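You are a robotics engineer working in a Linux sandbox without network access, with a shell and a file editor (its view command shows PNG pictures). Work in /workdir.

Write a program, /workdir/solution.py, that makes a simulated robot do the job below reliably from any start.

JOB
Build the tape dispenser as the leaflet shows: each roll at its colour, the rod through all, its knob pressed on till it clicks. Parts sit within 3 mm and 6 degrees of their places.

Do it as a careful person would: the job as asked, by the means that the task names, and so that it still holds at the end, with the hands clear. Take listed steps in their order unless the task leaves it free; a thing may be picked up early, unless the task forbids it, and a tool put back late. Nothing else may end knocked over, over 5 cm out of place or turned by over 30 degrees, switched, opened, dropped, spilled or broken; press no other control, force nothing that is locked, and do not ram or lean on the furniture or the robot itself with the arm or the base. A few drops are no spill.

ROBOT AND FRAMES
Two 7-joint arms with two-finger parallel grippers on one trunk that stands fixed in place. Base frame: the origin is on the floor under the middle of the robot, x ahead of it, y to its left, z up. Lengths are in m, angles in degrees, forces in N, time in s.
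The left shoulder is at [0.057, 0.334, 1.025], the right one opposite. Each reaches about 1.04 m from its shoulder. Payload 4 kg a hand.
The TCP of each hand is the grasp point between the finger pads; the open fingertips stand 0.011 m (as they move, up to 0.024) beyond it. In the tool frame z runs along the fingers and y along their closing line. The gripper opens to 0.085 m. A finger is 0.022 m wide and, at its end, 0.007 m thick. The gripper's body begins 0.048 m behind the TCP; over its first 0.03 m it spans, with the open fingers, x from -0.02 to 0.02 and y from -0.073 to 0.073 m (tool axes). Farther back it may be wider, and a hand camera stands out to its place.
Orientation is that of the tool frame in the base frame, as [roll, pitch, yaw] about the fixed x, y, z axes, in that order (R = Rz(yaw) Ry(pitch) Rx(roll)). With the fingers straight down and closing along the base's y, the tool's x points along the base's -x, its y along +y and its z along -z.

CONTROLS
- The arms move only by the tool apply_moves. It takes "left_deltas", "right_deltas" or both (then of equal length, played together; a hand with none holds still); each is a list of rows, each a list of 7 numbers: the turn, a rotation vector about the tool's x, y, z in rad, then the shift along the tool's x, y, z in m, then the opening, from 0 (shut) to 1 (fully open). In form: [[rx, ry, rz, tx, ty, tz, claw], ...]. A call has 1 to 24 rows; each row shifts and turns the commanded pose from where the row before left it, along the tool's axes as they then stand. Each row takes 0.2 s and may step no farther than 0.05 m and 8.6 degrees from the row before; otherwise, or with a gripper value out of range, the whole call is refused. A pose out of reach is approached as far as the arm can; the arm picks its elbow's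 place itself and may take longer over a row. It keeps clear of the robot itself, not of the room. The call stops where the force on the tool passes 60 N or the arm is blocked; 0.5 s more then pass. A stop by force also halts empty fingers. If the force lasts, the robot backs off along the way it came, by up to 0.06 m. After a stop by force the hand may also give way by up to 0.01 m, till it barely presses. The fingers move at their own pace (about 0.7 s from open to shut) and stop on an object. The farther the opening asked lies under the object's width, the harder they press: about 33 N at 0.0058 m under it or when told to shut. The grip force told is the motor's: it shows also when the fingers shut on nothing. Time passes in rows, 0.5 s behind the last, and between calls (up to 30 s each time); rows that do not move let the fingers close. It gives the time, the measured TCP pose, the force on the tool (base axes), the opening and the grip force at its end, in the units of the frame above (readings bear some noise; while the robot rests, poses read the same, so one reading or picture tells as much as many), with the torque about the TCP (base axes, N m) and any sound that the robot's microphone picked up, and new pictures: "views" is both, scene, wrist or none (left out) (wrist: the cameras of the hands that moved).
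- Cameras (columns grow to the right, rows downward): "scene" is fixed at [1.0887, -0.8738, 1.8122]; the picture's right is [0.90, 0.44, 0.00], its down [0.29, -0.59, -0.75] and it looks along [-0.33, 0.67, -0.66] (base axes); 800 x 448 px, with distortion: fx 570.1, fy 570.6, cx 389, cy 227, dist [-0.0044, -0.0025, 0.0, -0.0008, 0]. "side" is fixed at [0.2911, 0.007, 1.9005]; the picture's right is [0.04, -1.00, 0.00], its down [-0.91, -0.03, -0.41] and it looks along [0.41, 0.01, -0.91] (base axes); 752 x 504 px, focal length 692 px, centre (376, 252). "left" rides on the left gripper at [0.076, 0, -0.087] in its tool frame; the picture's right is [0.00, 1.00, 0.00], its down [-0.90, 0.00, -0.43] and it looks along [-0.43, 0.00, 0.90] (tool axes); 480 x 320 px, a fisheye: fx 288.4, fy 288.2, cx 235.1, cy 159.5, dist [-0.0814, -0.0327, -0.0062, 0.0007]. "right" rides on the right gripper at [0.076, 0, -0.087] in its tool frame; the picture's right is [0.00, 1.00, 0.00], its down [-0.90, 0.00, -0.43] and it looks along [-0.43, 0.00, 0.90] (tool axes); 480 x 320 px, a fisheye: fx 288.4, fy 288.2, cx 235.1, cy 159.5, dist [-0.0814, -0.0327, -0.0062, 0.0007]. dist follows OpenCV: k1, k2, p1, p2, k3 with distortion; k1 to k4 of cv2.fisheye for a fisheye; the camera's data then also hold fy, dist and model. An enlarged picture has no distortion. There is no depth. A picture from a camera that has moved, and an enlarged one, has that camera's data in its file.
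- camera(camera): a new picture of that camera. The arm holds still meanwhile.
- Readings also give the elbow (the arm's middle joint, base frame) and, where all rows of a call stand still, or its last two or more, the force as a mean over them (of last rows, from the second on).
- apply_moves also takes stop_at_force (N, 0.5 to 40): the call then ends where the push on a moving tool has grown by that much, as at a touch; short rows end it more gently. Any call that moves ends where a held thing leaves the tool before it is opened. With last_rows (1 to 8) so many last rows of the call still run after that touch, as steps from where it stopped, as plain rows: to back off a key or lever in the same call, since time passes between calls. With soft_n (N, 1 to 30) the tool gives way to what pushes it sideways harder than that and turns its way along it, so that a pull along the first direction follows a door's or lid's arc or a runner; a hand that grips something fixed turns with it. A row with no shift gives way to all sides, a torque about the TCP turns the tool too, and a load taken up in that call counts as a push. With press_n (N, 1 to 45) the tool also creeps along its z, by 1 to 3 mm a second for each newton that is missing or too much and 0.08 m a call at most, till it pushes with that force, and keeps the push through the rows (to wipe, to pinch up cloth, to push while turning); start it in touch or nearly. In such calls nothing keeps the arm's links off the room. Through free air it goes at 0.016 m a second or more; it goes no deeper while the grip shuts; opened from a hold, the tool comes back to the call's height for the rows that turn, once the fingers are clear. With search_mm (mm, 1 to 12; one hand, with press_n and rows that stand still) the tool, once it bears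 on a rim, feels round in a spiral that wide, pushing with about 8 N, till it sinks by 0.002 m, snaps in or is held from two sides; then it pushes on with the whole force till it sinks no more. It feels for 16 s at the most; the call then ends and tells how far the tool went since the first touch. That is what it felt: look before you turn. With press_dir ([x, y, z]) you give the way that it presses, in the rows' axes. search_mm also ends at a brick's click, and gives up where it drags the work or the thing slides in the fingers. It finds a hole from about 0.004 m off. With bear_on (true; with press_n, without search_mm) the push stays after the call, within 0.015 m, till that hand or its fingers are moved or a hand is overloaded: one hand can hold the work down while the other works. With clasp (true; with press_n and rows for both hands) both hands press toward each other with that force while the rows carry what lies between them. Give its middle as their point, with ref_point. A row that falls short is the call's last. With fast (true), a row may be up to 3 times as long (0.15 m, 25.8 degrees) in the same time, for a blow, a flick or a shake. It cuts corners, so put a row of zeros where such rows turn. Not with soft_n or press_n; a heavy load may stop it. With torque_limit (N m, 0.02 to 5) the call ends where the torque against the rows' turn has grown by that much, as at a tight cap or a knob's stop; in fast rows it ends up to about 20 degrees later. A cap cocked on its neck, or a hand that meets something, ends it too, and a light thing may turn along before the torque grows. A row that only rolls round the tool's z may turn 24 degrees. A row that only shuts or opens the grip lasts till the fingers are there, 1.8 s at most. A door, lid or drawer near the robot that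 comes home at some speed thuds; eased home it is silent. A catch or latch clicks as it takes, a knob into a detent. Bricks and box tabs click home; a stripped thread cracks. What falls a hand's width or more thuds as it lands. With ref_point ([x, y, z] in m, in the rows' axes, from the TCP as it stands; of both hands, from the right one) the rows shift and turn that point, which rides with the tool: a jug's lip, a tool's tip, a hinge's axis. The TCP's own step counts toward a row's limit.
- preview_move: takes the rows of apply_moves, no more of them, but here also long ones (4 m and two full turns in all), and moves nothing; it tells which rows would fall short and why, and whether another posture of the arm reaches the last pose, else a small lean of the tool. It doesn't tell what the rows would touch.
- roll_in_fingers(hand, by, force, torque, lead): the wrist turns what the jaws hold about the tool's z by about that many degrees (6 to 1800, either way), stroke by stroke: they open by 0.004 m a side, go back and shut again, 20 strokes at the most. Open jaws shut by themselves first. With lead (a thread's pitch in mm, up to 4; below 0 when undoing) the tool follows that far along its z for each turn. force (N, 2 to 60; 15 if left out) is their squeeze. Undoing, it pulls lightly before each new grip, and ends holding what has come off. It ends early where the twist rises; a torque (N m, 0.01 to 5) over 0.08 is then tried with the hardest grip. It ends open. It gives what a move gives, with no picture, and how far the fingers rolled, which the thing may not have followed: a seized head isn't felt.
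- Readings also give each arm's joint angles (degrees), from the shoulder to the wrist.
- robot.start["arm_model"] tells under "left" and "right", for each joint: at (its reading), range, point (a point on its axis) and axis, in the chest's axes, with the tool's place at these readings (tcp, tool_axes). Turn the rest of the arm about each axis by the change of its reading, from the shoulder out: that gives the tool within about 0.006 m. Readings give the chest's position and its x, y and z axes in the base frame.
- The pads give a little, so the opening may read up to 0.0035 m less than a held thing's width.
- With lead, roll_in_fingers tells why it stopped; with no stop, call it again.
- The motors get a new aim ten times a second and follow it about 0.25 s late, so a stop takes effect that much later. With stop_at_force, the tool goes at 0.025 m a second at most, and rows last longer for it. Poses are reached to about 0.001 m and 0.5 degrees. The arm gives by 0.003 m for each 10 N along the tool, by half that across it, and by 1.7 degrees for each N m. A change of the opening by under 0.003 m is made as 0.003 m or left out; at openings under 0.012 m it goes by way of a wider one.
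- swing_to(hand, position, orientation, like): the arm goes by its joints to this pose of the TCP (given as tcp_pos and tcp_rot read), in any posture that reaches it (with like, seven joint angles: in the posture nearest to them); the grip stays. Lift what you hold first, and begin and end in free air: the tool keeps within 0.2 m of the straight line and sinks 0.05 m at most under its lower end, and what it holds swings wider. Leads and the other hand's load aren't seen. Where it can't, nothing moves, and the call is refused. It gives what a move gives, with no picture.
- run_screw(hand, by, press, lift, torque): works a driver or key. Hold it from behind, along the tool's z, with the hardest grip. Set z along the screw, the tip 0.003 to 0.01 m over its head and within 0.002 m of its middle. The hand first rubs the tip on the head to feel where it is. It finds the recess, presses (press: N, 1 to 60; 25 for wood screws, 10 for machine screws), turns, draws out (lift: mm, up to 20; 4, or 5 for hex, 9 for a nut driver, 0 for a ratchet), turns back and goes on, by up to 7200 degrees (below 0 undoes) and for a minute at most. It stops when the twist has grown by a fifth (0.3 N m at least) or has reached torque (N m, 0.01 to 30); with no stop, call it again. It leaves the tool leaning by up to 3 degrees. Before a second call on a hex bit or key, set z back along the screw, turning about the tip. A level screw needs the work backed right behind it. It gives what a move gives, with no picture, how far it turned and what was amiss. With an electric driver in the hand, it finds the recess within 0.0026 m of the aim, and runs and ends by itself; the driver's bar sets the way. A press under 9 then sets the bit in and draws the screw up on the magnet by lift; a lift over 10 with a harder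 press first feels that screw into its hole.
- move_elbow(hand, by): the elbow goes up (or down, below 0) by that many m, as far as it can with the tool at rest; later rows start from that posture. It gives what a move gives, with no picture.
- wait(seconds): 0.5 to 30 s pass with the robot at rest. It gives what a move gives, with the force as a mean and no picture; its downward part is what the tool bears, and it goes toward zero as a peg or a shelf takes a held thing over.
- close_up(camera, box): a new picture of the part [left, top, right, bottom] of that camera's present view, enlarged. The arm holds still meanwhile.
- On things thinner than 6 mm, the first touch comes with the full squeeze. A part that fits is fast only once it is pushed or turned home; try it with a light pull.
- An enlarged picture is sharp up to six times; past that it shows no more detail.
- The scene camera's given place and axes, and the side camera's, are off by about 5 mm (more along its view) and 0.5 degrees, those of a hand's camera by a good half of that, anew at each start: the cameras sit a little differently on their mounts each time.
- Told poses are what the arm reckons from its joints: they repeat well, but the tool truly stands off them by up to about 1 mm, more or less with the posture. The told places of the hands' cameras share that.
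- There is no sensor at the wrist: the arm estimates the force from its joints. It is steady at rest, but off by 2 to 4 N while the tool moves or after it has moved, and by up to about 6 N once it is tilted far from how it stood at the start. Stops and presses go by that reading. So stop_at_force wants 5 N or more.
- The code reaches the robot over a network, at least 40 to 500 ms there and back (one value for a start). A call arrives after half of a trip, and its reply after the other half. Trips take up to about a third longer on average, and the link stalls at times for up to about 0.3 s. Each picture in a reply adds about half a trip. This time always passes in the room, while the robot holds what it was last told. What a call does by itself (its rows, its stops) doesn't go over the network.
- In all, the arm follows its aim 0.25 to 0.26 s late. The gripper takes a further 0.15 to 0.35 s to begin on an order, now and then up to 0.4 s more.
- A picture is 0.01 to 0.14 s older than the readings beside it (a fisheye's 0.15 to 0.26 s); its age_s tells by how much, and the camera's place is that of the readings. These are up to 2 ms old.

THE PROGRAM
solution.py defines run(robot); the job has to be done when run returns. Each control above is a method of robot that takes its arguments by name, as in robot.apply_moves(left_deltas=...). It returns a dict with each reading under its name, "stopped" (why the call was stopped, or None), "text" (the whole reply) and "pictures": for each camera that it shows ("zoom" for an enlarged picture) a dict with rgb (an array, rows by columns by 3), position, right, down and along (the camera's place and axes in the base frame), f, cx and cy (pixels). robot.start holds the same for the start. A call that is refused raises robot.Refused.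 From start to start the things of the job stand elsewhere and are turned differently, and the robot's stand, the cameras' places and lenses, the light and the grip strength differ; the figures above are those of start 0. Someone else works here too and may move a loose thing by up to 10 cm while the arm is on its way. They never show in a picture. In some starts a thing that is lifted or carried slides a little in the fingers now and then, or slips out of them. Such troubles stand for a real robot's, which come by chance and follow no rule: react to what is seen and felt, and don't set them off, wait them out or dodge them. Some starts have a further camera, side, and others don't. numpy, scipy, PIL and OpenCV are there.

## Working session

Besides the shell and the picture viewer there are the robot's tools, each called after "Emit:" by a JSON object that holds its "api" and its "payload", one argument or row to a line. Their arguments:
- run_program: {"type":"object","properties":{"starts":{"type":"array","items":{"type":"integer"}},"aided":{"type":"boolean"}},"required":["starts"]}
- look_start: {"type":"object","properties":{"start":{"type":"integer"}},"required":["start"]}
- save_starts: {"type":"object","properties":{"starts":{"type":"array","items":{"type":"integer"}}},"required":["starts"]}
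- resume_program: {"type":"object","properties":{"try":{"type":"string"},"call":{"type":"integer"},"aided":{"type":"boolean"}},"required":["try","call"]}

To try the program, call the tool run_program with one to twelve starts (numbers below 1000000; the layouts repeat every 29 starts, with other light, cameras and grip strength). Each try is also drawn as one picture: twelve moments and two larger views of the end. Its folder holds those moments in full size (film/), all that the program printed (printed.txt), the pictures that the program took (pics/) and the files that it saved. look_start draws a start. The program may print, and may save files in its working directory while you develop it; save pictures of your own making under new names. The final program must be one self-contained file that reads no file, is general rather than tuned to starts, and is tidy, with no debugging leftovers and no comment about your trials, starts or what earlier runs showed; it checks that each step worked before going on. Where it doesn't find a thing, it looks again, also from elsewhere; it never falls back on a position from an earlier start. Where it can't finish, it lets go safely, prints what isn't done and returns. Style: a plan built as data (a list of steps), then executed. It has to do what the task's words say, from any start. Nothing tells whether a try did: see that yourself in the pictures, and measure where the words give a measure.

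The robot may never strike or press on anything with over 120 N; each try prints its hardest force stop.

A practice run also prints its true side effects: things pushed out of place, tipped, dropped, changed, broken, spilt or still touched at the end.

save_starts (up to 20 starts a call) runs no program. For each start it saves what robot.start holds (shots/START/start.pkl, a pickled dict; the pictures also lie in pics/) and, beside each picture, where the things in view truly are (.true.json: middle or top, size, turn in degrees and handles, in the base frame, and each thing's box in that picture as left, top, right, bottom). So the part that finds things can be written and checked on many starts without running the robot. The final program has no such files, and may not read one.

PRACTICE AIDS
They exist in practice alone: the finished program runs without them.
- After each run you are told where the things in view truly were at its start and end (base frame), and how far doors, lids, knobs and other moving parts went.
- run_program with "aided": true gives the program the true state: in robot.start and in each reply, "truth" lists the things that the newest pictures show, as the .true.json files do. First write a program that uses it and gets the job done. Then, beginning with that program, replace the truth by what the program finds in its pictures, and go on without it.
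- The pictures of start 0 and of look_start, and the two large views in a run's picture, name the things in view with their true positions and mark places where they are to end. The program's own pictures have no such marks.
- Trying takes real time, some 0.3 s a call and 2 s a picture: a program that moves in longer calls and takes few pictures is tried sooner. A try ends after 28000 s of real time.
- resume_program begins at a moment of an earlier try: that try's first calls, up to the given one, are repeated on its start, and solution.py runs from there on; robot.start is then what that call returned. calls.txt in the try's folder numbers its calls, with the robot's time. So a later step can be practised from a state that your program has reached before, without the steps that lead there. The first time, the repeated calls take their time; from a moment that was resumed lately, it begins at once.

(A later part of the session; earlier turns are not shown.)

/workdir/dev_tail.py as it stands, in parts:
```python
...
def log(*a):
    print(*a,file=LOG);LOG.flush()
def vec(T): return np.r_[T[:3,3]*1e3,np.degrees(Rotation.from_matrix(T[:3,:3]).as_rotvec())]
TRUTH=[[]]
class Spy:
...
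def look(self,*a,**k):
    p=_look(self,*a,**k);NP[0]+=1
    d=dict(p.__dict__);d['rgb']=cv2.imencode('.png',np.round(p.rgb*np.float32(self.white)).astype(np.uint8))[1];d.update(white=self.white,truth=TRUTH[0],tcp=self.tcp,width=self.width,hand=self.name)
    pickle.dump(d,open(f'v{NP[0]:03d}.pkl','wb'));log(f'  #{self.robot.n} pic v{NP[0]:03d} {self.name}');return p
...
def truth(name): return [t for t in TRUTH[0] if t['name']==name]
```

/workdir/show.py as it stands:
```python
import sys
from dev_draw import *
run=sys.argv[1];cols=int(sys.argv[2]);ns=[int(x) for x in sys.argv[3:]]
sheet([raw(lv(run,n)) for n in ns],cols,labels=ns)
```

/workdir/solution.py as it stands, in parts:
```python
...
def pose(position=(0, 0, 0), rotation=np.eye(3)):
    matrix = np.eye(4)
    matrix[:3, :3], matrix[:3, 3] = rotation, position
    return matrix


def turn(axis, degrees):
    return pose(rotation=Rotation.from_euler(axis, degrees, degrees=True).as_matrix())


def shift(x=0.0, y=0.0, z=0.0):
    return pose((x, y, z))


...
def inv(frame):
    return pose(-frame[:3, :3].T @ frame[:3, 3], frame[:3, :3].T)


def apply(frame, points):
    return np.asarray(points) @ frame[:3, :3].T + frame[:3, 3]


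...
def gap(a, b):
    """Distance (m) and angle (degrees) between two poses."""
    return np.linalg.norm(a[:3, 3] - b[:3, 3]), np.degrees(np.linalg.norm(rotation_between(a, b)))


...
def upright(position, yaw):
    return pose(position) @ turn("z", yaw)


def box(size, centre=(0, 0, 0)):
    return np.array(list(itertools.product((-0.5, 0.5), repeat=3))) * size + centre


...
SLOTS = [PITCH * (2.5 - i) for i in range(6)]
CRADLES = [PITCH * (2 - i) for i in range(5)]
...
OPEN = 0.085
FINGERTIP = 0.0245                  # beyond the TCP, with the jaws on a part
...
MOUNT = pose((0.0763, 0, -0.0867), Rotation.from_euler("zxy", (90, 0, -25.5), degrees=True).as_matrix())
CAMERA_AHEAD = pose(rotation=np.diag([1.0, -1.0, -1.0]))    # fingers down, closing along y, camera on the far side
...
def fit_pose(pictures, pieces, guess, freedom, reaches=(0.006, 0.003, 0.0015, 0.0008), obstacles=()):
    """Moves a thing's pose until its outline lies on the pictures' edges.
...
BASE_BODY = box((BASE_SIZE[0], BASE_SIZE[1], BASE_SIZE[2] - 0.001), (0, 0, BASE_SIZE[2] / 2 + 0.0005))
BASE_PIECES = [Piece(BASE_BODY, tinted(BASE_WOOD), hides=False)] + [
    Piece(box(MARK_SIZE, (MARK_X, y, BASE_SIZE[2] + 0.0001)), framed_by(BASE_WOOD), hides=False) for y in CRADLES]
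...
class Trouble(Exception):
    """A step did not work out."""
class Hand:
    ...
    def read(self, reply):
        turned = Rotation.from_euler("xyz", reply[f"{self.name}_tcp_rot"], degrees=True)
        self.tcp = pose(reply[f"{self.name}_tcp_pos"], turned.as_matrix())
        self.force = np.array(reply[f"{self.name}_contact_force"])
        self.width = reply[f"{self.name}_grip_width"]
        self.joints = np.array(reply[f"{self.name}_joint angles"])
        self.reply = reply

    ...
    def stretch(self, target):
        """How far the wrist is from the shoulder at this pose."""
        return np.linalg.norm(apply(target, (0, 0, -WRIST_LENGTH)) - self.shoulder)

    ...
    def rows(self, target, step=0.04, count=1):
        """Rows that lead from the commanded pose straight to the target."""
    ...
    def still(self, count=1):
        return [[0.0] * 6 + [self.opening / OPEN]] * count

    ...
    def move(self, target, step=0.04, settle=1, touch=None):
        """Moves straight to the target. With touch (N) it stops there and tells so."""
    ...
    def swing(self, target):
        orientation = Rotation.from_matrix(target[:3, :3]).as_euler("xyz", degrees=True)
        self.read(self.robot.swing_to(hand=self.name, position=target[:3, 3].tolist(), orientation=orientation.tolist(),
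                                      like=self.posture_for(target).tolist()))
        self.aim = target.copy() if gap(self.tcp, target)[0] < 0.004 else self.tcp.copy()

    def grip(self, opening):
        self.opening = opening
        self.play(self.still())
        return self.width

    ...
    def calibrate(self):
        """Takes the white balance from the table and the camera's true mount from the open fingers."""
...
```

View /workdir/tmp/a.png

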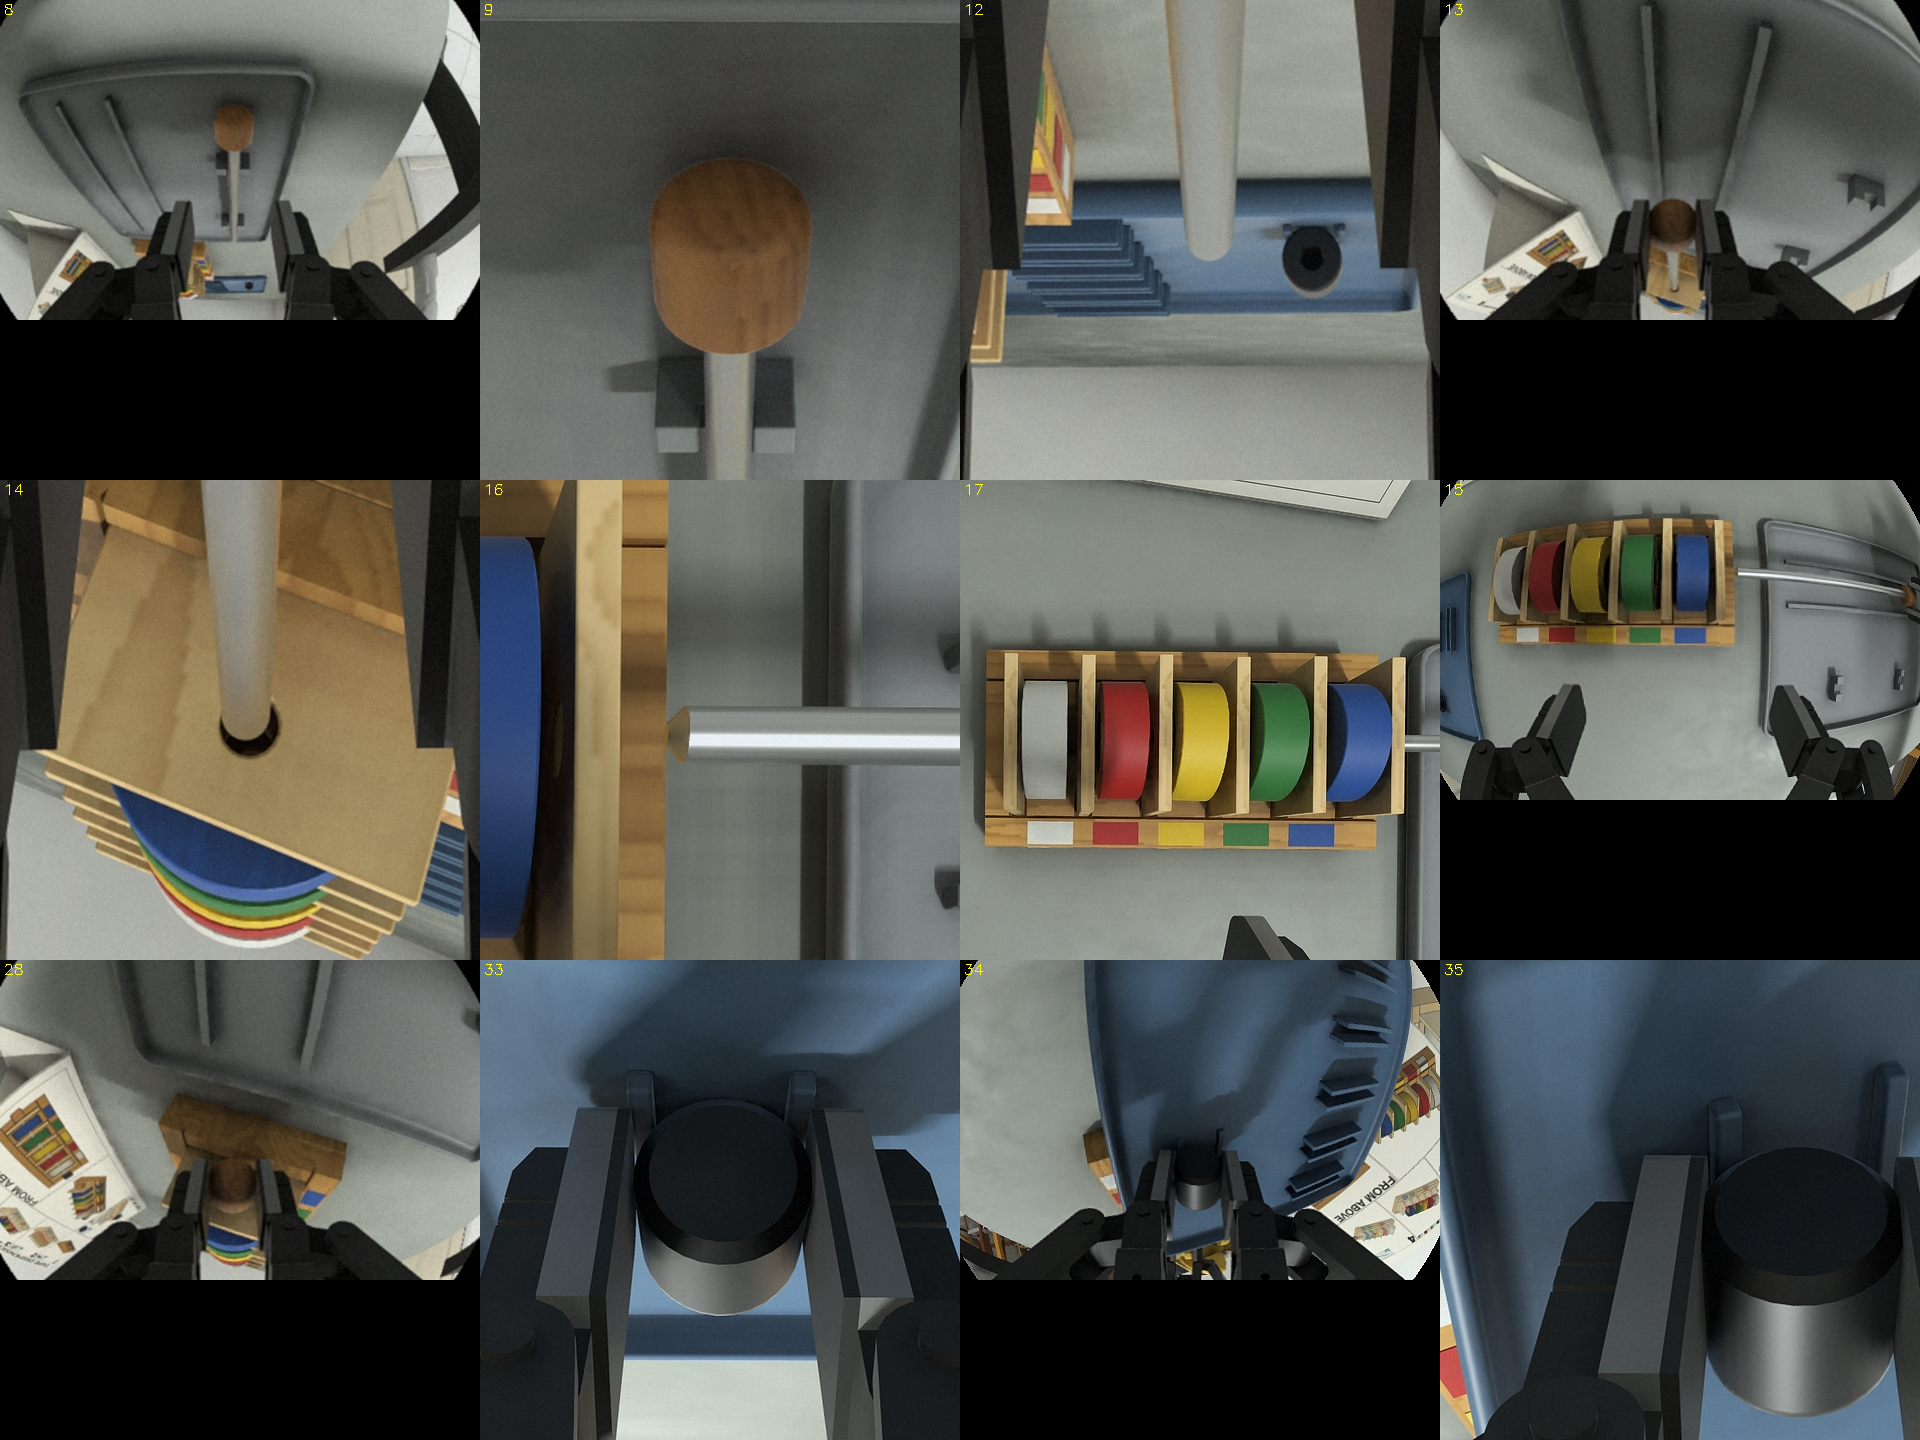

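```bash
cd /workdir && python3 - <<'E'
s=open('dev_tail.py').read()
s+='''
def tr(*names): return ' '.join(f"{t['name'][-5:]}{np.round(np.array(t['centre'])*1e3).astype(int).tolist()}y{t['yaw']:.0f}t{t['tilt']}" for n in names for t in truth(n))
'''
open('dev_tail.py','w').write(s)
E
cat > exp5.py <<'E'
def lean(p): return turn('y',-p)
def run(robot):
    robot=Spy(robot)
    L,R=Hand(robot,'left'),Hand(robot,'right')
    home={h:pose((0.6,0.3*h.side,1.0))@lean(25)@CAMERA_AHEAD for h in(L,R)}
    R.opening=0;L.opening=OPEN
    L.move(home[L],settle=2);L.calibrate();L.look()
    t=truth('rod knob')[0];K=upright(t['centre'],t['yaw'])
    B=upright((0.75704,0.00855,0.7398),-4.3);p=20;T=15
    S=lambda y:B@shift(0,SLOTS[-1]-0.003+y,0.0467)@lean(p)
    GK=shift(0,0.004,-0.0022)@turn('z',90)@lean(-T)@CAMERA_AHEAD@shift(z=-FINGERTIP)
    L.opening=0.036;kb=box((0.04,0.04,0.04))
    L.move(shift(z=0.06)@K@GK);L.look();L.look(apply(K,kb))
    L.move(K@GK,0.02);L.grip(0);L.look(apply(K,kb));L.move(shift(z=0.08)@K@GK,0.02)
    SK=lambda y:S(0.194+0.011+y)
    L.move(shift(z=0.03)@SK(0.02)@GK,0.02);L.move(SK(0.02)@GK,0.02);L.look();L.look(apply(SK(0),kb));log(tr('rod knob'),vec(SK(0.02)))
    for y in (0.002,-0.002,-0.004,-0.006,-0.008,-0.010,-0.012,-0.014,-0.016,-0.018,-0.02):
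        L.move(SK(y)@GK,0.002,settle=3,touch=40);f=L.reply['right_contact_force'];L.look(apply(SK(0),kb));log(y,tr('rod knob','steel rod','dispenser base'),f)
E
cat src/[0-9]*.py dev_tail.py exp5.py > solution.py; sed -n 211,214p runs/009_start0/calls.txt; wc -l runs/009_start0/calls.txt
```

```text
211 303.7 s apply_moves
212 304.0 s close_up
213 304.5 s camera
214 307.0 s apply_moves
243 runs/009_start0/calls.txt
```

Emit:
{"api": "resume_program", "payload": {
  "try": "009_start0",
  "call": 213,
  "aided": true
}}

```text
start 0: the program ran to its end; ended at 348 s after 38 calls; force stops 0; side effects: dispenser rod is still touched; dispenser knob is still touched; picture: runs/010_start0/film.png
truly, at the start (base frame, m): dispenser base middle [0.756, 0.01, 0.752], turned -94.0 degrees; partition middle [0.735, 0.405, 0.771], turned -90.0 degrees; partition middle [0.735, 0.367, 0.771], turned -90.0 degrees; partition middle [0.735, 0.329, 0.771], turned -90.0 degrees; partition middle [0.735, 0.291, 0.771], turned -90.0 degrees; partition middle [0.735, 0.253, 0.771], turned -90.0 degrees; partition middle [0.735, 0.215, 0.771], turned -90.0 degrees; satin roll middle [0.736, -0.313, 0.772], turned -94.0 degrees; satin roll middle [0.748, -0.16, 0.772], turned -94.0 degrees; satin roll middle [0.732, -0.364, 0.772], turned -94.0 degrees; satin roll middle [0.74, -0.262, 0.772], turned -94.0 degrees; satin roll middle [0.744, -0.211, 0.772], turned -94.0 degrees; steel rod middle [0.645, -0.256, 0.758], turned 176.0 degrees; rod knob middle [0.643, 0.264, 0.755], turned 0.0 degrees; satin roll tray middle [0.701, -0.259, 0.749], turned -94.0 degrees
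truly, at the end (base frame, m): dispenser base middle [0.758, 0.009, 0.752], turned -94.0 degrees; partition middle [0.764, 0.094, 0.775], turned -94.0 degrees; partition middle [0.761, 0.06, 0.775], turned -94.0 degrees; partition middle [0.759, 0.026, 0.775], turned -94.0 degrees; partition middle [0.756, -0.009, 0.775], turned -94.0 degrees; partition middle [0.753, -0.043, 0.775], turned -94.0 degrees; partition middle [0.751, -0.078, 0.775], turned -94.0 degrees; satin roll middle [0.763, 0.08, 0.782], turned -94.0 degrees; satin roll middle [0.76, 0.044, 0.782], turned -94.0 degrees; satin roll middle [0.758, 0.01, 0.782], turned -94.0 degrees; satin roll middle [0.755, -0.024, 0.782], turned -94.0 degrees; satin roll middle [0.752, -0.06, 0.782], turned -94.0 degrees; steel rod middle [0.757, 0.001, 0.785], turned 175.0 degrees; rod knob middle [0.766, 0.108, 0.786], turned 176.0 degrees; satin roll tray middle [0.701, -0.259, 0.749], turned -94.0 degrees; partition tray middle [0.7, 0.311, 0.748], turned -90.0 degrees
```

```bash
cd /workdir && cut -c1-250 runs/010_start0/log.txt | grep -v "pic v" | tail -32; python3 show.py 010_start0 4 5 6 7 8 9 12 15 19
```

```text
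  #1 t307.2 apply l p [ 600.4  299.6 1000.3] F [0.6, -1.0, 0.6] w 0.0853 q [ -5  19 -12  98  10  39 -12]
  #6 t312.5 apply l p [644.2 274.9 837. ] F [0.4, -1.2, 0.5] w 0.036 q [ -1  49   3  73 -20  61 -77]
  #9 t314.9 apply l p [643.3 274.5 776.7] F [-1.1, 0.6, 1.7] w 0.036 q [ -1  54   2  75 -21  54 -74]
  #10 t316.4 apply l p [643.4 274.5 777. ] F [-1.3, 0.6, 1.9] w 0.0216 q [ -1  54   2  75 -21  54 -74]
  #12 t318.5 apply l p [643.6 274.4 857. ] F [0.7, 0.9, 0.4] w 0.0216 q [  0  47   4  72 -20  63 -77]
  #13 t321.3 apply l p [760.4 153.7 836.9] F [-0.1, 0.8, -0.1] w 0.0216 q [  9  54   1  67 -23  41 -76]
  #14 t322.7 apply l p [760.9 153.9 806.6] F [0.2, -1.3, -0.4] w 0.0216 q [  8  56  -1  68 -22  38 -76]
 knob[768, 144, 786]y174t90 [767.18 143.42 786.5   -0.75 -19.99  -4.26]
  #17 t326.6 apply l p [759.5 136.6 806.8] F [1.5, 0.0, 0.5] w 0.0216 q [ 10  56   0  67 -22  38 -78]
0.002  knob[767, 126, 786]y174t90 l rod[756, 5, 785]y175t90  base[758, 9, 752]y-94t0 [0.7, 2.3, -1.6]
  #19 t328.8 apply l p [759.2 132.9 806.4] F [1.1, -0.2, 0.4] w 0.0216 q [ 10  56   0  67 -22  37 -78]
-0.002  knob[766, 122, 786]y174t90 l rod[756, 5, 785]y175t90  base[758, 9, 752]y-94t0 [0.8, 2.3, -1.5]
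  #21 t330.9 apply l p [759.1 130.6 806.3] F [0.0, 1.1, 0.1] w 0.0216 q [ 10  56   0  67 -22  37 -78]
-0.004  knob[766, 120, 786]y175t90 l rod[757, 5, 786]y175t90  base[758, 9, 752]y-94t0 [0.9, 0.6, -0.8]
  #23 t333.0 apply l p [758.7 128.2 806.3] F [1.4, -1.5, 0.1] w 0.0216 q [ 11  56   0  67 -22  37 -78]
-0.006  knob[766, 117, 786]y174t90 l rod[757, 5, 785]y175t90  base[758, 9, 752]y-94t0 [0.0, 1.5, -0.5]
  #25 t335.2 apply l p [758.7 126.8 806.4] F [0.7, -1.5, 0.8] w 0.0216 q [ 11  56   0  67 -22  37 -79]
-0.008  knob[766, 116, 786]y174t90 l rod[757, 5, 785]y176t90  base[758, 9, 752]y-94t0 [-0.2, 1.5, -0.5]
  #27 t337.1 apply l p [758.4 124.6 806.1] F [0.9, 0.2, -0.7] w 0.0216 q [ 11  56   0  67 -22  37 -79]
-0.01  knob[766, 114, 786]y174t90 l rod[757, 5, 785]y175t90  base[758, 9, 752]y-94t0 [-0.6, 1.4, -0.7]
  #29 t339.3 apply l p [758.5 122.3 806.3] F [-0.4, 0.6, -0.4] w 0.0216 q [ 11  56   0  67 -22  37 -79]
-0.012  knob[766, 112, 786]y174t90 l rod[757, 5, 785]y175t90  base[758, 9, 752]y-94t0 [-0.7, 0.7, -0.8]
  #31 t341.2 apply l p [758.1 121.7 806.3] F [0.3, 2.4, -0.4] w 0.0216 q [ 12  56   1  67 -22  37 -79]
-0.014  knob[765, 111, 786]y175t90 l rod[757, 4, 785]y175t90  base[758, 9, 752]y-94t0 [-1.3, -1.0, -1.1]
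  #33 t343.3 apply l p [758.3 120.2 806.3] F [1.4, 4.4, 1.3] w 0.0216 q [ 12  56   1  67 -22  37 -80]
-0.016  knob[766, 110, 785]y175t90 l rod[757, 3, 785]y175t90  base[758, 9, 752]y-94t0 [-0.2, -2.2, -1.7]
  #35 t345.3 apply l p [758.5 119.6 805.9] F [1.8, 4.8, 1.9] w 0.0216 q [ 12  56   1  66 -22  37 -80]
-0.018  knob[766, 109, 785]y175t90 l rod[757, 2, 785]y175t90  base[758, 9, 752]y-94t0 [-0.2, -3.4, -1.7]
  #37 t347.2 apply l p [758.3 119.  806.3] F [2.4, 5.8, 1.3] w 0.0216 q [ 12  56   1  66 -22  37 -80]
-0.02  knob[766, 108, 786]y176t90 l rod[757, 1, 785]y175t90  base[758, 9, 752]y-94t0 [-0.7, -3.6, -1.7]
```

View /workdir/tmp/a.png

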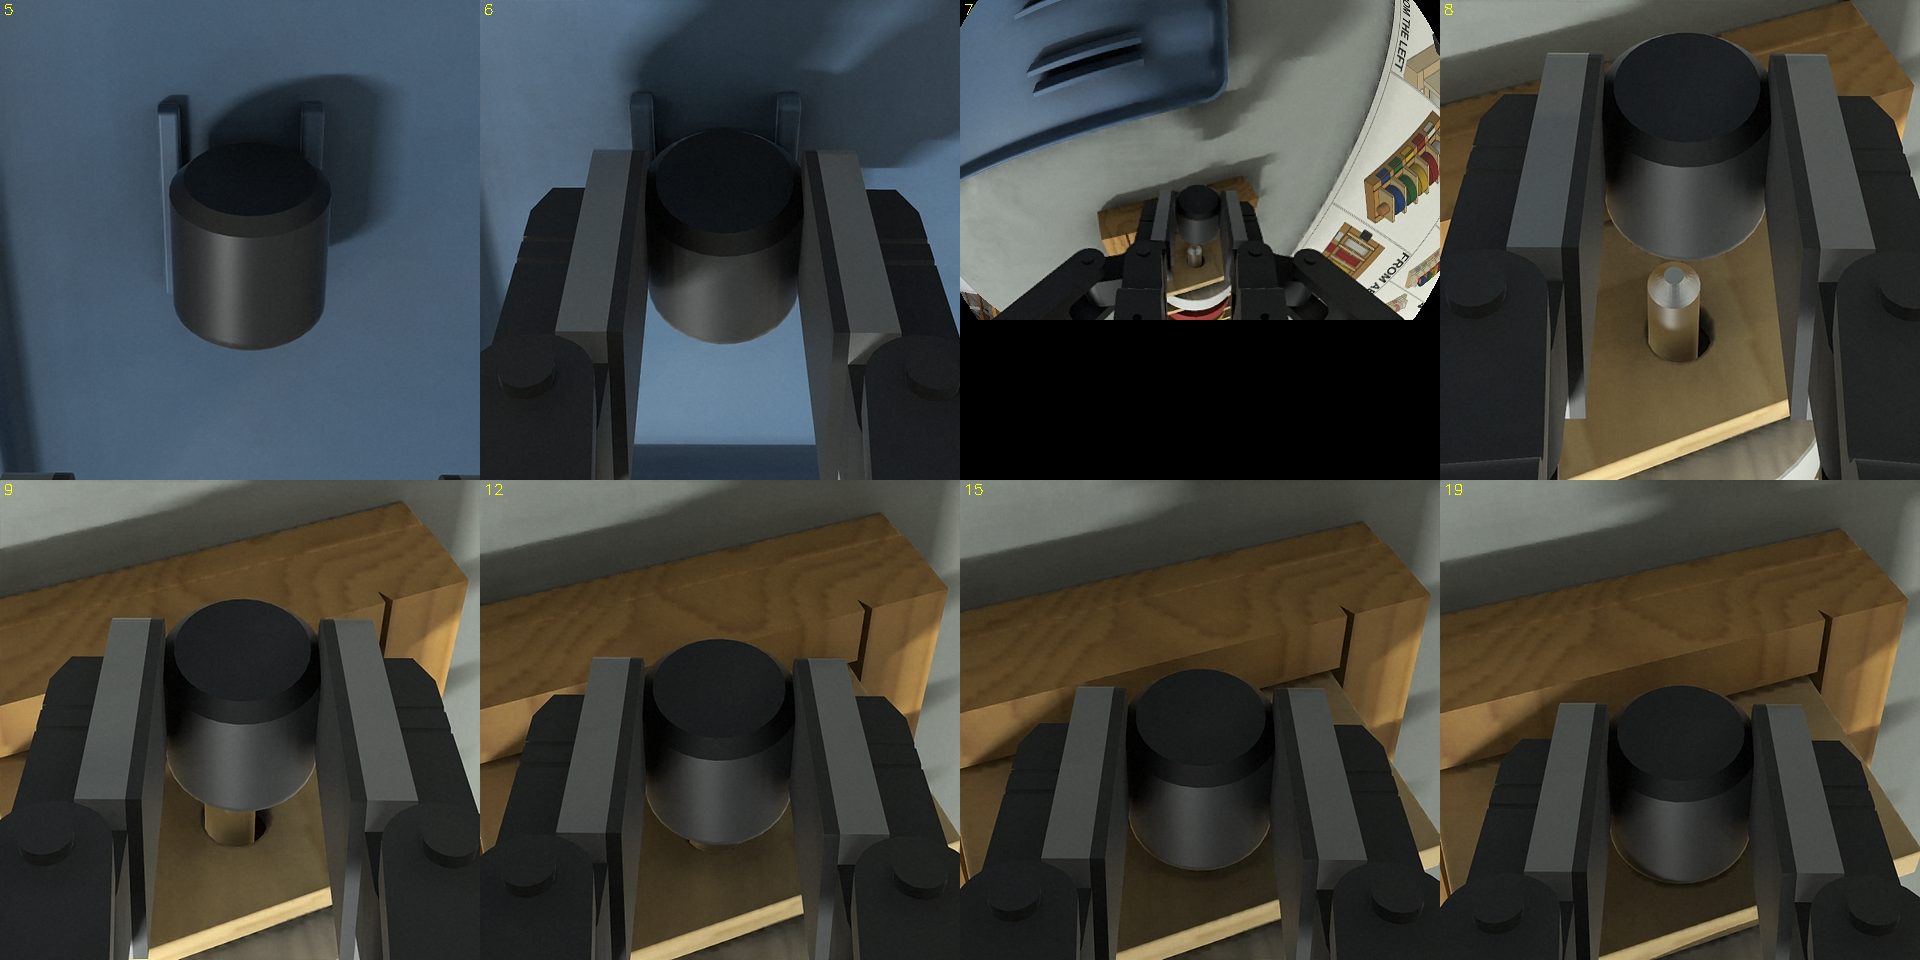

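```bash
cd /workdir && cat > exp6.py <<'E'
def run(robot):
    robot=Spy(robot)
    L,R=Hand(robot,'left'),Hand(robot,'right')
    R.opening=0;L.opening=0
    B=upright((0.75704,0.00855,0.7398),-4.3);ax=B[:3,1]
    def squeeze(d,n=8):
        a=L.rows(shift(*(-d*ax))@L.aim,count=n)+L.still(2);b=R.rows(shift(*(d*ax))@R.aim,count=n)+R.still(2)
        r=robot.apply_moves(left_deltas=a,right_deltas=b)
        for h in(L,R): h.read(r);h.aim=h.tcp.copy()
        robot.camera(camera='side');log(d,tr('rod knob','steel rod','dispenser base'),{k:v for k,v in r.items() if not k.startswith(('left','right','chest','truth','text','pict'))})
        r=robot.wait(seconds=0.5);log(r['left_contact_force'],r['right_contact_force'],r['left_tcp_pos'],r['right_tcp_pos'])
    for d in (0.002,0.003,0.004,0.005,0.006,-0.002,-0.002): squeeze(d)
    L.grip(0.034);R.grip(0.034)
    for h in(L,R): h.move(h.aim@shift(z=-0.06))
    robot.camera(camera='side');log(tr('rod knob','steel rod','dispenser base'))
E
cat src/[0-9]*.py dev_tail.py exp6.py > solution.py
```

```text
(no output)
```

Emit:
{"api": "resume_program", "payload": {
  "try": "010_start0",
  "call": 242,
  "aided": true
}}

```text
start 0: the program ran to its end; ended at 376 s after 26 calls; force stops 0; side effects: none; picture: runs/011_start0/film.png
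truly, at the start (base frame, m): dispenser base middle [0.756, 0.01, 0.752], turned -94.0 degrees; partition middle [0.735, 0.405, 0.771], turned -90.0 degrees; partition middle [0.735, 0.367, 0.771], turned -90.0 degrees; partition middle [0.735, 0.329, 0.771], turned -90.0 degrees; partition middle [0.735, 0.291, 0.771], turned -90.0 degrees; partition middle [0.735, 0.253, 0.771], turned -90.0 degrees; partition middle [0.735, 0.215, 0.771], turned -90.0 degrees; satin roll middle [0.736, -0.313, 0.772], turned -94.0 degrees; satin roll middle [0.748, -0.16, 0.772], turned -94.0 degrees; satin roll middle [0.732, -0.364, 0.772], turned -94.0 degrees; satin roll middle [0.74, -0.262, 0.772], turned -94.0 degrees; satin roll middle [0.744, -0.211, 0.772], turned -94.0 degrees; steel rod middle [0.645, -0.256, 0.758], turned 176.0 degrees; rod knob middle [0.643, 0.264, 0.755], turned 0.0 degrees; satin roll tray middle [0.701, -0.259, 0.749], turned -94.0 degrees
truly, at the end (base frame, m): dispenser base middle [0.747, 0.024, 0.752], turned -91.0 degrees; partition middle [0.749, 0.11, 0.775], turned -91.0 degrees; partition middle [0.748, 0.075, 0.775], turned -91.0 degrees; partition middle [0.748, 0.041, 0.775], turned -91.0 degrees; partition middle [0.747, 0.006, 0.775], turned -91.0 degrees; partition middle [0.746, -0.028, 0.775], turned -91.0 degrees; partition middle [0.745, -0.063, 0.775], turned -91.0 degrees; satin roll middle [0.749, 0.092, 0.782], turned -91.0 degrees; satin roll middle [0.748, 0.06, 0.782], turned -91.0 degrees; satin roll middle [0.747, 0.023, 0.782], turned -91.0 degrees; satin roll middle [0.746, -0.011, 0.782], turned -91.0 degrees; satin roll middle [0.745, -0.044, 0.782], turned -91.0 degrees; steel rod middle [0.747, 0.02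, 0.785], turned 179.0 degrees; rod knob middle [0.749, 0.126, 0.785], turned 179.0 degrees; satin roll tray middle [0.701, -0.259, 0.749], turned -94.0 degrees; partition tray middle [0.7, 0.311, 0.748], turned -90.0 degrees
```

```bash
cd /workdir && cut -c1-250 runs/011_start0/log.txt | sed 's/q \[[^]]*\]//'
```

```text
  #1 t342.0 apply l p [758.7 122.3 806.2] F [-1.5, 2.4, 0.6] w 0.0216 
  #1 t342.0 apply r p [ 743.6 -104.2  801.4] F [-0.3, -1.8, -1.0] w 0.0216 
0.002  knob[766, 112, 786]y175t90 l rod[757, 5, 786]y175t90  base[758, 9, 752]y-94t0 {'stopped': None, 'time': 342.0}
[-1.4, 2.4, 0.6] [-0.3, -1.8, -1.0] [0.7587, 0.1223, 0.8062] [0.7436, -0.1042, 0.8015]
  #4 t346.4 apply l p [759.3 122.7 805.9] F [-0.7, 5.0, 0.5] w 0.0216 
  #4 t346.4 apply r p [ 744.6 -103.7  800.7] F [-0.1, -4.7, -0.9] w 0.0216 
0.003  knob[766, 112, 785]y176t90 l rod[758, 5, 785]y175t90  base[758, 9, 752]y-94t0 {'stopped': None, 'time': 346.4}
[-0.7, 5.0, 0.5] [0.0, -4.7, -0.9] [0.7593, 0.1226, 0.8059] [0.7446, -0.1038, 0.8006]
  #7 t350.8 apply l p [759.5 122.2 805.9] F [-0.1, 8.0, 1.0] w 0.0216 
  #7 t350.8 apply r p [ 745.  -103.9  800.5] F [0.3, -8.4, -0.7] w 0.0216 
0.004  knob[767, 112, 785]y177t90 l rod[758, 5, 785]y175t90  base[758, 9, 752]y-94t0 {'stopped': None, 'time': 350.8}
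[-0.2, 8.0, 0.9] [0.3, -8.3, -0.7] [0.7594, 0.1222, 0.8059] [0.7451, -0.1039, 0.8005]
  #10 t355.2 apply l p [760.2 121.9 805.5] F [0.9, 13.0, 1.0] w 0.0216 
  #10 t355.2 apply r p [ 745.8 -103.6  800.2] F [-1.2, -11.5, 0.3] w 0.0216 
0.005  knob[767, 112, 785]y179t89 l rod[759, 5, 785]y176t90  base[758, 9, 752]y-94t0 {'stopped': None, 'time': 355.2}
[0.8, 13.1, 0.9] [-1.1, -11.4, 0.3] [0.76, 0.1219, 0.8054] [0.7458, -0.1036, 0.8002]
  #13 t359.6 apply l p [760.7 121.2 805.7] F [0.4, 17.5, 1.2] w 0.0216  heard: snap
  #13 t359.6 apply r p [ 747.4 -102.9  800.2] F [-1.4, -16.3, 1.1] w 0.0216  heard: snap
0.006  knob[768, 111, 785]y179t89 l rod[761, 5, 785]y176t90  base[759, 9, 752]y-94t0 {'stopped': None, 'time': 359.6, 'heard': 'snap'}
[0.4, 17.5, 1.1] [-1.4, -16.3, 1.1] [0.7607, 0.1212, 0.8057] [0.7474, -0.1029, 0.8002]
  #16 t363.9 apply l p [760.1 121.1 805.7] F [-0.3, 15.5, 0.3] w 0.0216 
  #16 t363.9 apply r p [ 747.3 -103.1  800.1] F [-0.7, -14.1, 1.3] w 0.0216 
-0.002  knob[767, 111, 785]y178t90 l rod[760, 5, 785]y176t90  base[759, 9, 752]y-94t0 {'stopped': None, 'time': 363.9}
[-0.3, 15.4, 0.3] [-0.8, -14.1, 1.4] [0.7601, 0.1211, 0.8057] [0.7472, -0.1031, 0.8001]
  #19 t368.3 apply l p [760.1 121.  805.8] F [-0.8, 14.2, 0.6] w 0.0216 
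  #19 t368.3 apply r p [ 747.2 -103.3  800.1] F [-0.7, -13.0, 1.2] w 0.0216 
-0.002  knob[767, 111, 785]y178t90 l rod[760, 5, 785]y176t90  base[759, 9, 752]y-94t0 {'stopped': None, 'time': 368.3}
[-0.8, 14.2, 0.6] [-0.7, -13.1, 1.1] [0.7601, 0.121, 0.8058] [0.7471, -0.1033, 0.8001]
  #22 t371.3 apply l p [758.7 114.7 808. ] F [0.6, 8.6, 0.9] w 0.0344 
  #23 t373.1 apply r p [745.9 -96.  802.3] F [-1.0, -8.2, 1.4] w 0.034 
  #24 t374.4 apply l p [738.1 123.  861.8] F [0.7, 0.1, 1.3] w 0.0344 
  #25 t375.8 apply r p [ 724.5 -116.9  850.1] F [-0.5, 1.6, 0.8] w 0.0335 
 knob[749, 126, 785]y179t90 l rod[747, 20, 785]y179t90  base[747, 24, 752]y-91t0
```

```bash
cd /workdir && cat > exp6.py <<'E'
def run(robot):
    robot=Spy(robot)
    L,R=Hand(robot,'left'),Hand(robot,'right')
    R.opening=0;L.opening=0
    B=upright((0.75704,0.00855,0.7398),-4.3);ax=B[:3,1]
    def after(r,d):
        for h in(L,R): h.read(r);h.aim=h.tcp.copy()
        robot.camera(camera='side');log(d,tr('rod knob','steel rod','dispenser base'))
        r=robot.wait(seconds=0.5);log(r['left_contact_force'],r['right_contact_force'],r['left_tcp_pos'],r['right_tcp_pos'])
    def squeeze(d,n=3):
        a=L.rows(shift(*(-d*ax))@L.aim,count=n)+L.still(2);b=R.rows(shift(*(d*ax))@R.aim,count=n)+R.still(2)
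        after(robot.apply_moves(left_deltas=a,right_deltas=b),d)
    for f in (8,14,20,30,45):
        after(robot.apply_moves(left_deltas=L.still(8),right_deltas=R.still(8),clasp=True,press_n=f),f)
    for d in (-0.003,0.003): squeeze(d)
    L.grip(0.034);R.grip(0.034)
    for h in(L,R): h.move(h.aim@shift(z=-0.06))
    robot.camera(camera='side');log(tr('rod knob','steel rod','dispenser base'))
E
cat src/[0-9]*.py dev_tail.py exp6.py > solution.py
```

```text
(no output)
```

Emit:
{"api": "resume_program", "payload": {
  "try": "010_start0",
  "call": 242,
  "aided": true
}}

```text
start 0: the program ran to its end; ended at 373 s after 26 calls; force stops 0; side effects: none; picture: runs/012_start0/film.png
truly, at the start (base frame, m): dispenser base middle [0.756, 0.01, 0.752], turned -94.0 degrees; partition middle [0.735, 0.405, 0.771], turned -90.0 degrees; partition middle [0.735, 0.367, 0.771], turned -90.0 degrees; partition middle [0.735, 0.329, 0.771], turned -90.0 degrees; partition middle [0.735, 0.291, 0.771], turned -90.0 degrees; partition middle [0.735, 0.253, 0.771], turned -90.0 degrees; partition middle [0.735, 0.215, 0.771], turned -90.0 degrees; satin roll middle [0.736, -0.313, 0.772], turned -94.0 degrees; satin roll middle [0.748, -0.16, 0.772], turned -94.0 degrees; satin roll middle [0.732, -0.364, 0.772], turned -94.0 degrees; satin roll middle [0.74, -0.262, 0.772], turned -94.0 degrees; satin roll middle [0.744, -0.211, 0.772], turned -94.0 degrees; steel rod middle [0.645, -0.256, 0.758], turned 176.0 degrees; rod knob middle [0.643, 0.264, 0.755], turned 0.0 degrees; satin roll tray middle [0.701, -0.259, 0.749], turned -94.0 degrees
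truly, at the end (base frame, m): dispenser base middle [0.765, 0.013, 0.752], turned -95.0 degrees; partition middle [0.772, 0.098, 0.775], turned -95.0 degrees; partition middle [0.77, 0.065, 0.775], turned -95.0 degrees; partition middle [0.767, 0.03, 0.775], turned -95.0 degrees; partition middle [0.764, -0.004, 0.775], turned -95.0 degrees; partition middle [0.761, -0.039, 0.775], turned -95.0 degrees; partition middle [0.758, -0.072, 0.775], turned -95.0 degrees; satin roll middle [0.771, 0.084, 0.782], turned -95.0 degrees; satin roll middle [0.768, 0.049, 0.782], turned -95.0 degrees; satin roll middle [0.765, 0.014, 0.782], turned -95.0 degrees; satin roll middle [0.762, -0.02, 0.782], turned -95.0 degrees; satin roll middle [0.759, -0.055, 0.782], turned -95.0 degrees; steel rod middle [0.766, 0.005, 0.785], turned 175.0 degrees; rod knob middle [0.775, 0.113, 0.785], turned 175.0 degrees; satin roll tray middle [0.701, -0.259, 0.749], turned -94.0 degrees; partition tray middle [0.7, 0.311, 0.748], turned -90.0 degrees
```

```bash
cd /workdir && cut -c1-450 runs/012_start0/log.txt | sed 's/q \[[^]]*\]//'
```

```text
  #1 t341.6 apply l p [759.9 122.4 805.7] F [0.2, 9.0, 1.3] w 0.0216 
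  #1 t341.6 apply r p [ 745.1 -103.5  800.7] F [-0.6, -7.7, -0.7] w 0.0216 
8  knob[767, 112, 785]y178t90 l rod[759, 5, 785]y175t90  base[758, 9, 752]y-94t0
[0.3, 8.9, 1.2] [-0.5, -7.7, -0.7] [0.7599, 0.1224, 0.8056] [0.7451, -0.1034, 0.8006]
  #4 t345.6 apply l p [760.8 121.9 805.8] F [0.7, 14.7, 1.3] w 0.0216 
  #4 t345.6 apply r p [ 746.2 -103.1  800.3] F [-1.2, -12.7, 0.6] w 0.0216 
14  knob[768, 112, 785]y-180t89 l rod[760, 6, 785]y176t90  base[758, 9, 752]y-94t0
[0.7, 14.8, 1.3] [-1.2, -12.8, 0.6] [0.7608, 0.1219, 0.8058] [0.7462, -0.1031, 0.8003]
  #7 t349.6 apply l p [761.  121.2 805.6] F [1.2, 19.3, 1.7] w 0.0216  heard: snap
  #7 t349.6 apply r p [ 747.5 -101.9  800.4] F [-2.5, -18.9, -0.2] w 0.0216  heard: snap
20  knob[769, 111, 785]y179t89 l rod[761, 5, 785]y176t90  base[760, 9, 752]y-94t0
[1.2, 19.2, 1.7] [-2.4, -18.8, -0.1] [0.761, 0.1212, 0.8056] [0.7475, -0.1017, 0.8004]
  #10 t353.6 apply l p [763.9 114.8 806.6] F [1.8, 29.2, 3.8] w 0.0216 
  #10 t353.6 apply r p [751.2 -96.1 800.9] F [-3.2, -29.1, 1.9] w 0.0216 
30  knob[772, 111, 785]y178t90 l rod[764, 5, 785]y176t90  base[763, 12, 752]y-94t0
[1.8, 29.2, 3.8] [-2.9, -29.0, 1.3] [0.7638, 0.1148, 0.8066] [0.7512, -0.096, 0.8009]
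  #13 t358.1 apply l p [766.5 114.5 807.1] F [-0.2, 0.2, 0.5] w 0.0212  stops so far: 1 stopped in row 8 (left hand): the arm was blocked (hand on something outside); the commanded pose is now the measured one
  #13 t358.1 apply r p [755.6 -94.4 801.6] F [-0.4, 0.0, -1.0] w 0.0216  stops so far: 1 stopped in row 8 (left hand): the arm was blocked (hand on something outside); the commanded pose is now the measured one
45  knob[775, 111, 786]y176t90 l rod[768, 6, 786]y176t90  base[767, 13, 752]y-94t0
[-0.3, 0.1, 1.2] [-0.4, 0.9, -0.3] [0.7666, 0.1144, 0.8072] [0.7556, -0.0945, 0.8015]
  #16 t361.5 apply l p [767.8 119.2 807.1] F [0.5, 0.6, 1.6] w 0.0212  heard: pop stops so far: 1
  #16 t361.5 apply r p [755.6 -99.4 800.5] F [-1.8, -1.5, -1.3] w 0.0216  heard: pop stops so far: 1
-0.003  knob[775, 113, 786]y176t90 l rod[768, 3, 786]y176t90  base[768, 12, 752]y-94t0
[-0.2, -0.2, 0.6] [-1.6, 1.1, -1.1] [0.7672, 0.1177, 0.8067] [0.7556, -0.097, 0.8009]
  #19 t364.8 apply l p [766.9 115.6 807. ] F [0.3, 1.7, 0.4] w 0.0212  stops so far: 1
  #19 t364.8 apply r p [756.4 -95.9 801. ] F [-0.9, -1.3, 0.4] w 0.0216  stops so far: 1
0.003  knob[775, 112, 785]y177t90 l rod[768, 4, 785]y176t90  base[768, 12, 752]y-94t0
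[0.3, 1.7, 0.4] [-0.9, -1.4, 0.4] [0.7669, 0.1156, 0.807] [0.7564, -0.0959, 0.801]
  #22 t367.8 apply l p [766.8 114.8 807. ] F [0.5, 1.4, 0.5] w 0.0335  stops so far: 1
  #23 t369.6 apply r p [757.6 -95.9 802. ] F [0.6, -1.4, 1.1] w 0.0344  stops so far: 1
  #24 t370.9 apply l p [746.9 126.8 862.5] F [0.5, 0.4, 1.6] w 0.0335  stops so far: 1
  #25 t372.3 apply r p [ 735.  -119.5  852.1] F [-0.3, 2.1, -1.0] w 0.0344  stops so far: 1
 knob[775, 113, 785]y175t90 l rod[766, 5, 785]y175t90  base[765, 13, 752]y-95t0
```

```bash
cd /workdir && cat > exp7.py <<'E'
def lean(p): return turn('y',-p)
def run(robot):
    robot=Spy(robot)
    L,R=Hand(robot,'left'),Hand(robot,'right')
    home={h:pose((0.6,0.3*h.side,1.0))@lean(25)@CAMERA_AHEAD for h in(L,R)}
    W={}
    def see(*names):
        W.update({n:truth(n) for n in {t['name'] for t in TRUTH[0]}})
    def scene(tag):
        robot.camera(camera='scene');see()
        s=tr('dispenser base','partition tray','satin roll tray','steel rod','rod knob')
        if s!=W.get('s'): log('SCENE',tag,s)
        W['s']=s
    for h in(L,R):
        h.swing(home[h]);h.move(home[h]);log('calib',h.calibrate(),vec(inv(MOUNT)@h.mount));h.look()
    scene('start');log('LOOSE',tr('partition','satin roll'))
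    B=None
    def base(h):
        nonlocal B
        b=W['dispenser base'][0];B=upright(np.array(b['centre'])-[0,0,0.012],b['yaw']+90)
        p=h.look(apply(B,BASE_BODY));see();b=W['dispenser base'][0];B=upright(np.array(b['centre'])-[0,0,0.012],b['yaw']+90)
        f=fit_pose([p],BASE_PIECES,B,(0.003,0.003,0.002,0,0,1));log('base',vec(inv(B)@f.frame),f.share);B=f.frame
    def pick_pitch(h,fn,lo=20):
        for p in range(lo,60,5):
            if max(h.stretch(T) for T in fn(p))<0.69: break
        return p
    def near(name,c): return min(W[name],key=lambda t:np.linalg.norm(np.array(t['centre'])-c))
    def frame(t):
        if t['name']=='steel rod': return upright(t['centre'],t['yaw']-180)@shift(0,-0.087,0)
        if t['name']=='rod knob': return upright(t['centre'],t['yaw'])
        return upright(t['centre'],(t['yaw']+180)%180-90)
    def pick(h,choose,G,op,size,lift=0.09):
        h.opening=op
        for k in range(3):
            P=frame(choose());h.move(shift(z=0.06)@P@G);h.look();scene('hover');h.look(apply(P,box(size)))
            if gap(P,frame(choose()))[0]<0.002: break
            log('EVENT moved at hover',vec(P),vec(frame(choose())))
        name=choose()['name']
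        h.move(P@G,0.02,touch=8);scene('down');t=near(name,P[:3,3]+(P[:3,1]*0.087 if name=='steel rod' else 0))
        if gap(P,frame(t))[0]>0.002: log('EVENT moved at grasp',vec(P),t)
        h.grip(0);h.move(shift(z=lift)@P@G,0.025);h.look(apply(shift(z=lift)@P,box(size)));inhand(h,G,name,'lifted')
    def inhand(h,G,name,tag):
        scene(tag);H=h.tcp@inv(G);t=near(name,H[:3,3]+(H[:3,1]*0.087 if name=='steel rod' else 0));d=(inv(H)@frame(t))[:3,3]*1e3
        log('EVENT slid' if np.linalg.norm(d)>2.5 or h.width<0.004 else 'held',tag,name,d,t['yaw'],t['tilt'],h.width)
        if h.width<0.004: h.look();log('DROPPED',tr(name));raise Trouble('dropped')
    def loose(name):
        b=W['dispenser base'][0];Bi=inv(upright(b['centre'],b['yaw']+90))
        return sorted([t for t in W[name] if (abs(apply(Bi,t['centre']))[:2]>(0.05,0.104)).any()],key=lambda t:t['centre'][1])
    def S(y,z):
        return B@shift(0,y,z)
    b=W['dispenser base'][0];B=upright(np.array(b['centre'])-[0,0,0.012],b['yaw']+90)
    try:
        for y in SLOTS[::-1]:
            G=lambda p:shift(0.005,0,0.005)@lean(p)@CAMERA_AHEAD@shift(z=-FINGERTIP)
            p=pick_pitch(L,lambda p:[frame(loose('partition')[0])@G(p),S(y,0.11)@G(p)])
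            pick(L,lambda:loose('partition')[0],G(p),0.024,(0.08,0.06,0.06))
            L.move(S(y,0.122)@shift(-0.05)@G(p));inhand(L,G(p),'partition','carried');base(L)
            L.move(S(y,0.057)@G(p),0.02);inhand(L,G(p),'partition','over');L.look(apply(S(y,0.057),box((0.09,0.06,0.06))))
            L.move(S(y,0.0345)@G(p),0.005,touch=6)
            L.grip(0.016);L.move(shift(z=0.07)@L.aim,0.025);L.look();scene('placed');t=near('partition',S(y,0.035)[:3,3]);log('PLACED',vec(inv(S(y,0.035))@frame(t)),t['tilt'])
        L.move(home[L]);L.look();R.look()
        left=list('rbgwy')
        for c,y in zip('wrygb',CRADLES):
            G=lambda p:shift(0.004,0,0.0215+0.006*np.sin(np.radians(p))+0.005*(1-np.cos(np.radians(p)))-0.002)@lean(p)@CAMERA_AHEAD@shift(z=-FINGERTIP)
            ch=lambda:loose('satin roll')[::-1][left.index(c)]
            p=pick_pitch(R,lambda p:[frame(ch())@G(p),S(y,0.11)@G(p)])
            pick(R,ch,G(p),0.036,(0.08,0.06,0.06));left.remove(c)
            R.move(S(y,0.125)@shift(-0.05)@G(p));inhand(R,G(p),'satin roll','carried');base(R)
            R.move(S(y,0.10)@G(p),0.02);R.move(S(y,0.044)@G(p),0.005,touch=6);log('depth',vec(inv(B)@R.tcp@inv(G(p))))
            R.grip(0.027);R.move(shift(z=0.07)@R.aim,0.025);R.look();scene('placed');t=near('satin roll',S(y,0.042)[:3,3]);log('PLACED',vec(inv(S(y,0.042))@frame(t)),t['tilt'])
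        R.move(B@shift(-0.08,-0.03,0.15)@lean(25)@CAMERA_AHEAD);base(R);R.move(home[R]);R.look()
        G=shift(0,-0.0145,0)@turn('z',-90)@lean(-30)@CAMERA_AHEAD@shift(z=0.006-FINGERTIP)
        GK=shift(0,0.004,-0.0022)@turn('z',90)@lean(-15)@CAMERA_AHEAD@shift(z=-FINGERTIP)
        pick(R,lambda:W['steel rod'][0],G,0.036,(0.04,0.06,0.04),0.05)
        A=lambda y,p:S(SLOTS[-1]-0.003+y,0.0467)@lean(p)
        p=pick_pitch(R,lambda p:[A(0,p)@G,A(0.205,p)@GK@shift(0,0,0)][:1],0);pk=pick_pitch(L,lambda p:[A(0.205,p)@GK],0);log('roll',p,pk)
        L.opening=OPEN;L.move(B@shift(-0.08,0.03,0.15)@lean(25)@CAMERA_AHEAD)
        R.move(shift(z=0.02)@A(-0.22,p)@G,0.02);R.move(A(-0.209,p)@G,0.02);inhand(R,G,'steel rod','aim');R.look(apply(A(-0.204,p),box((0.04,0.04,0.04),(0,0.19,0))))
        base(L)
        for y in (-0.18,-0.09,-0.0005): R.move(A(y,p)@G,0.005,touch=6);inhand(R,G,'steel rod',y)
        base(L);L.move(home[L]);L.look()
        pick(L,lambda:W['rod knob'][0],GK,0.036,(0.04,0.04,0.04),0.08)
        SK=lambda y:A(0.205+y,pk)@GK
        L.move(shift(z=0.03)@SK(0.02),0.02);L.move(SK(0.02),0.02);inhand(L,GK,'rod knob','aim');L.look(apply(A(0.205,pk),box((0.04,0.06,0.04))))
        L.move(SK(-0.0125),0.003,settle=2);inhand(L,GK,'rod knob','on')
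        ax=B[:3,1]
        def both(dl,dr,n):
            a=L.rows(shift(*(dl*ax))@L.aim,count=n)+L.still(1);b=R.rows(shift(*(dr*ax))@R.aim,count=n)+R.still(1)
            r=robot.apply_moves(left_deltas=a,right_deltas=b)
            for h in(L,R): h.read(r);h.aim=h.tcp.copy()
        L.grip(0.032);R.grip(0.032);both(0.025,-0.025,3);L.grip(0);R.grip(0);both(-0.005,0.004,2);scene('behind')
        for f in (6,12,18,24,32,40):
            r=robot.apply_moves(left_deltas=L.still(8),right_deltas=R.still(8),clasp=True,press_n=f)
            if 'snap' in str(r.get('heard')): log('SNAP',f);break
        for h in(L,R): h.read(r);h.aim=h.tcp.copy()
        scene('pressed');both(0.04,-0.04,8);scene('free')
        L.opening=R.opening=OPEN
        for h in(L,R): h.move(shift(z=0.1)@h.aim)
        R.move(home[R]);L.move(B@shift(-0.08,0,0.15)@lean(25)@CAMERA_AHEAD);base(L);L.move(home[L]);scene('end');log(tr('partition','satin roll'))
    except Exception as e:
        import traceback;log('FAIL',traceback.format_exc()[-300:])
E
cat src/[0-9]*.py dev_tail.py exp7.py > solution.py
```

```text
(no output)
```

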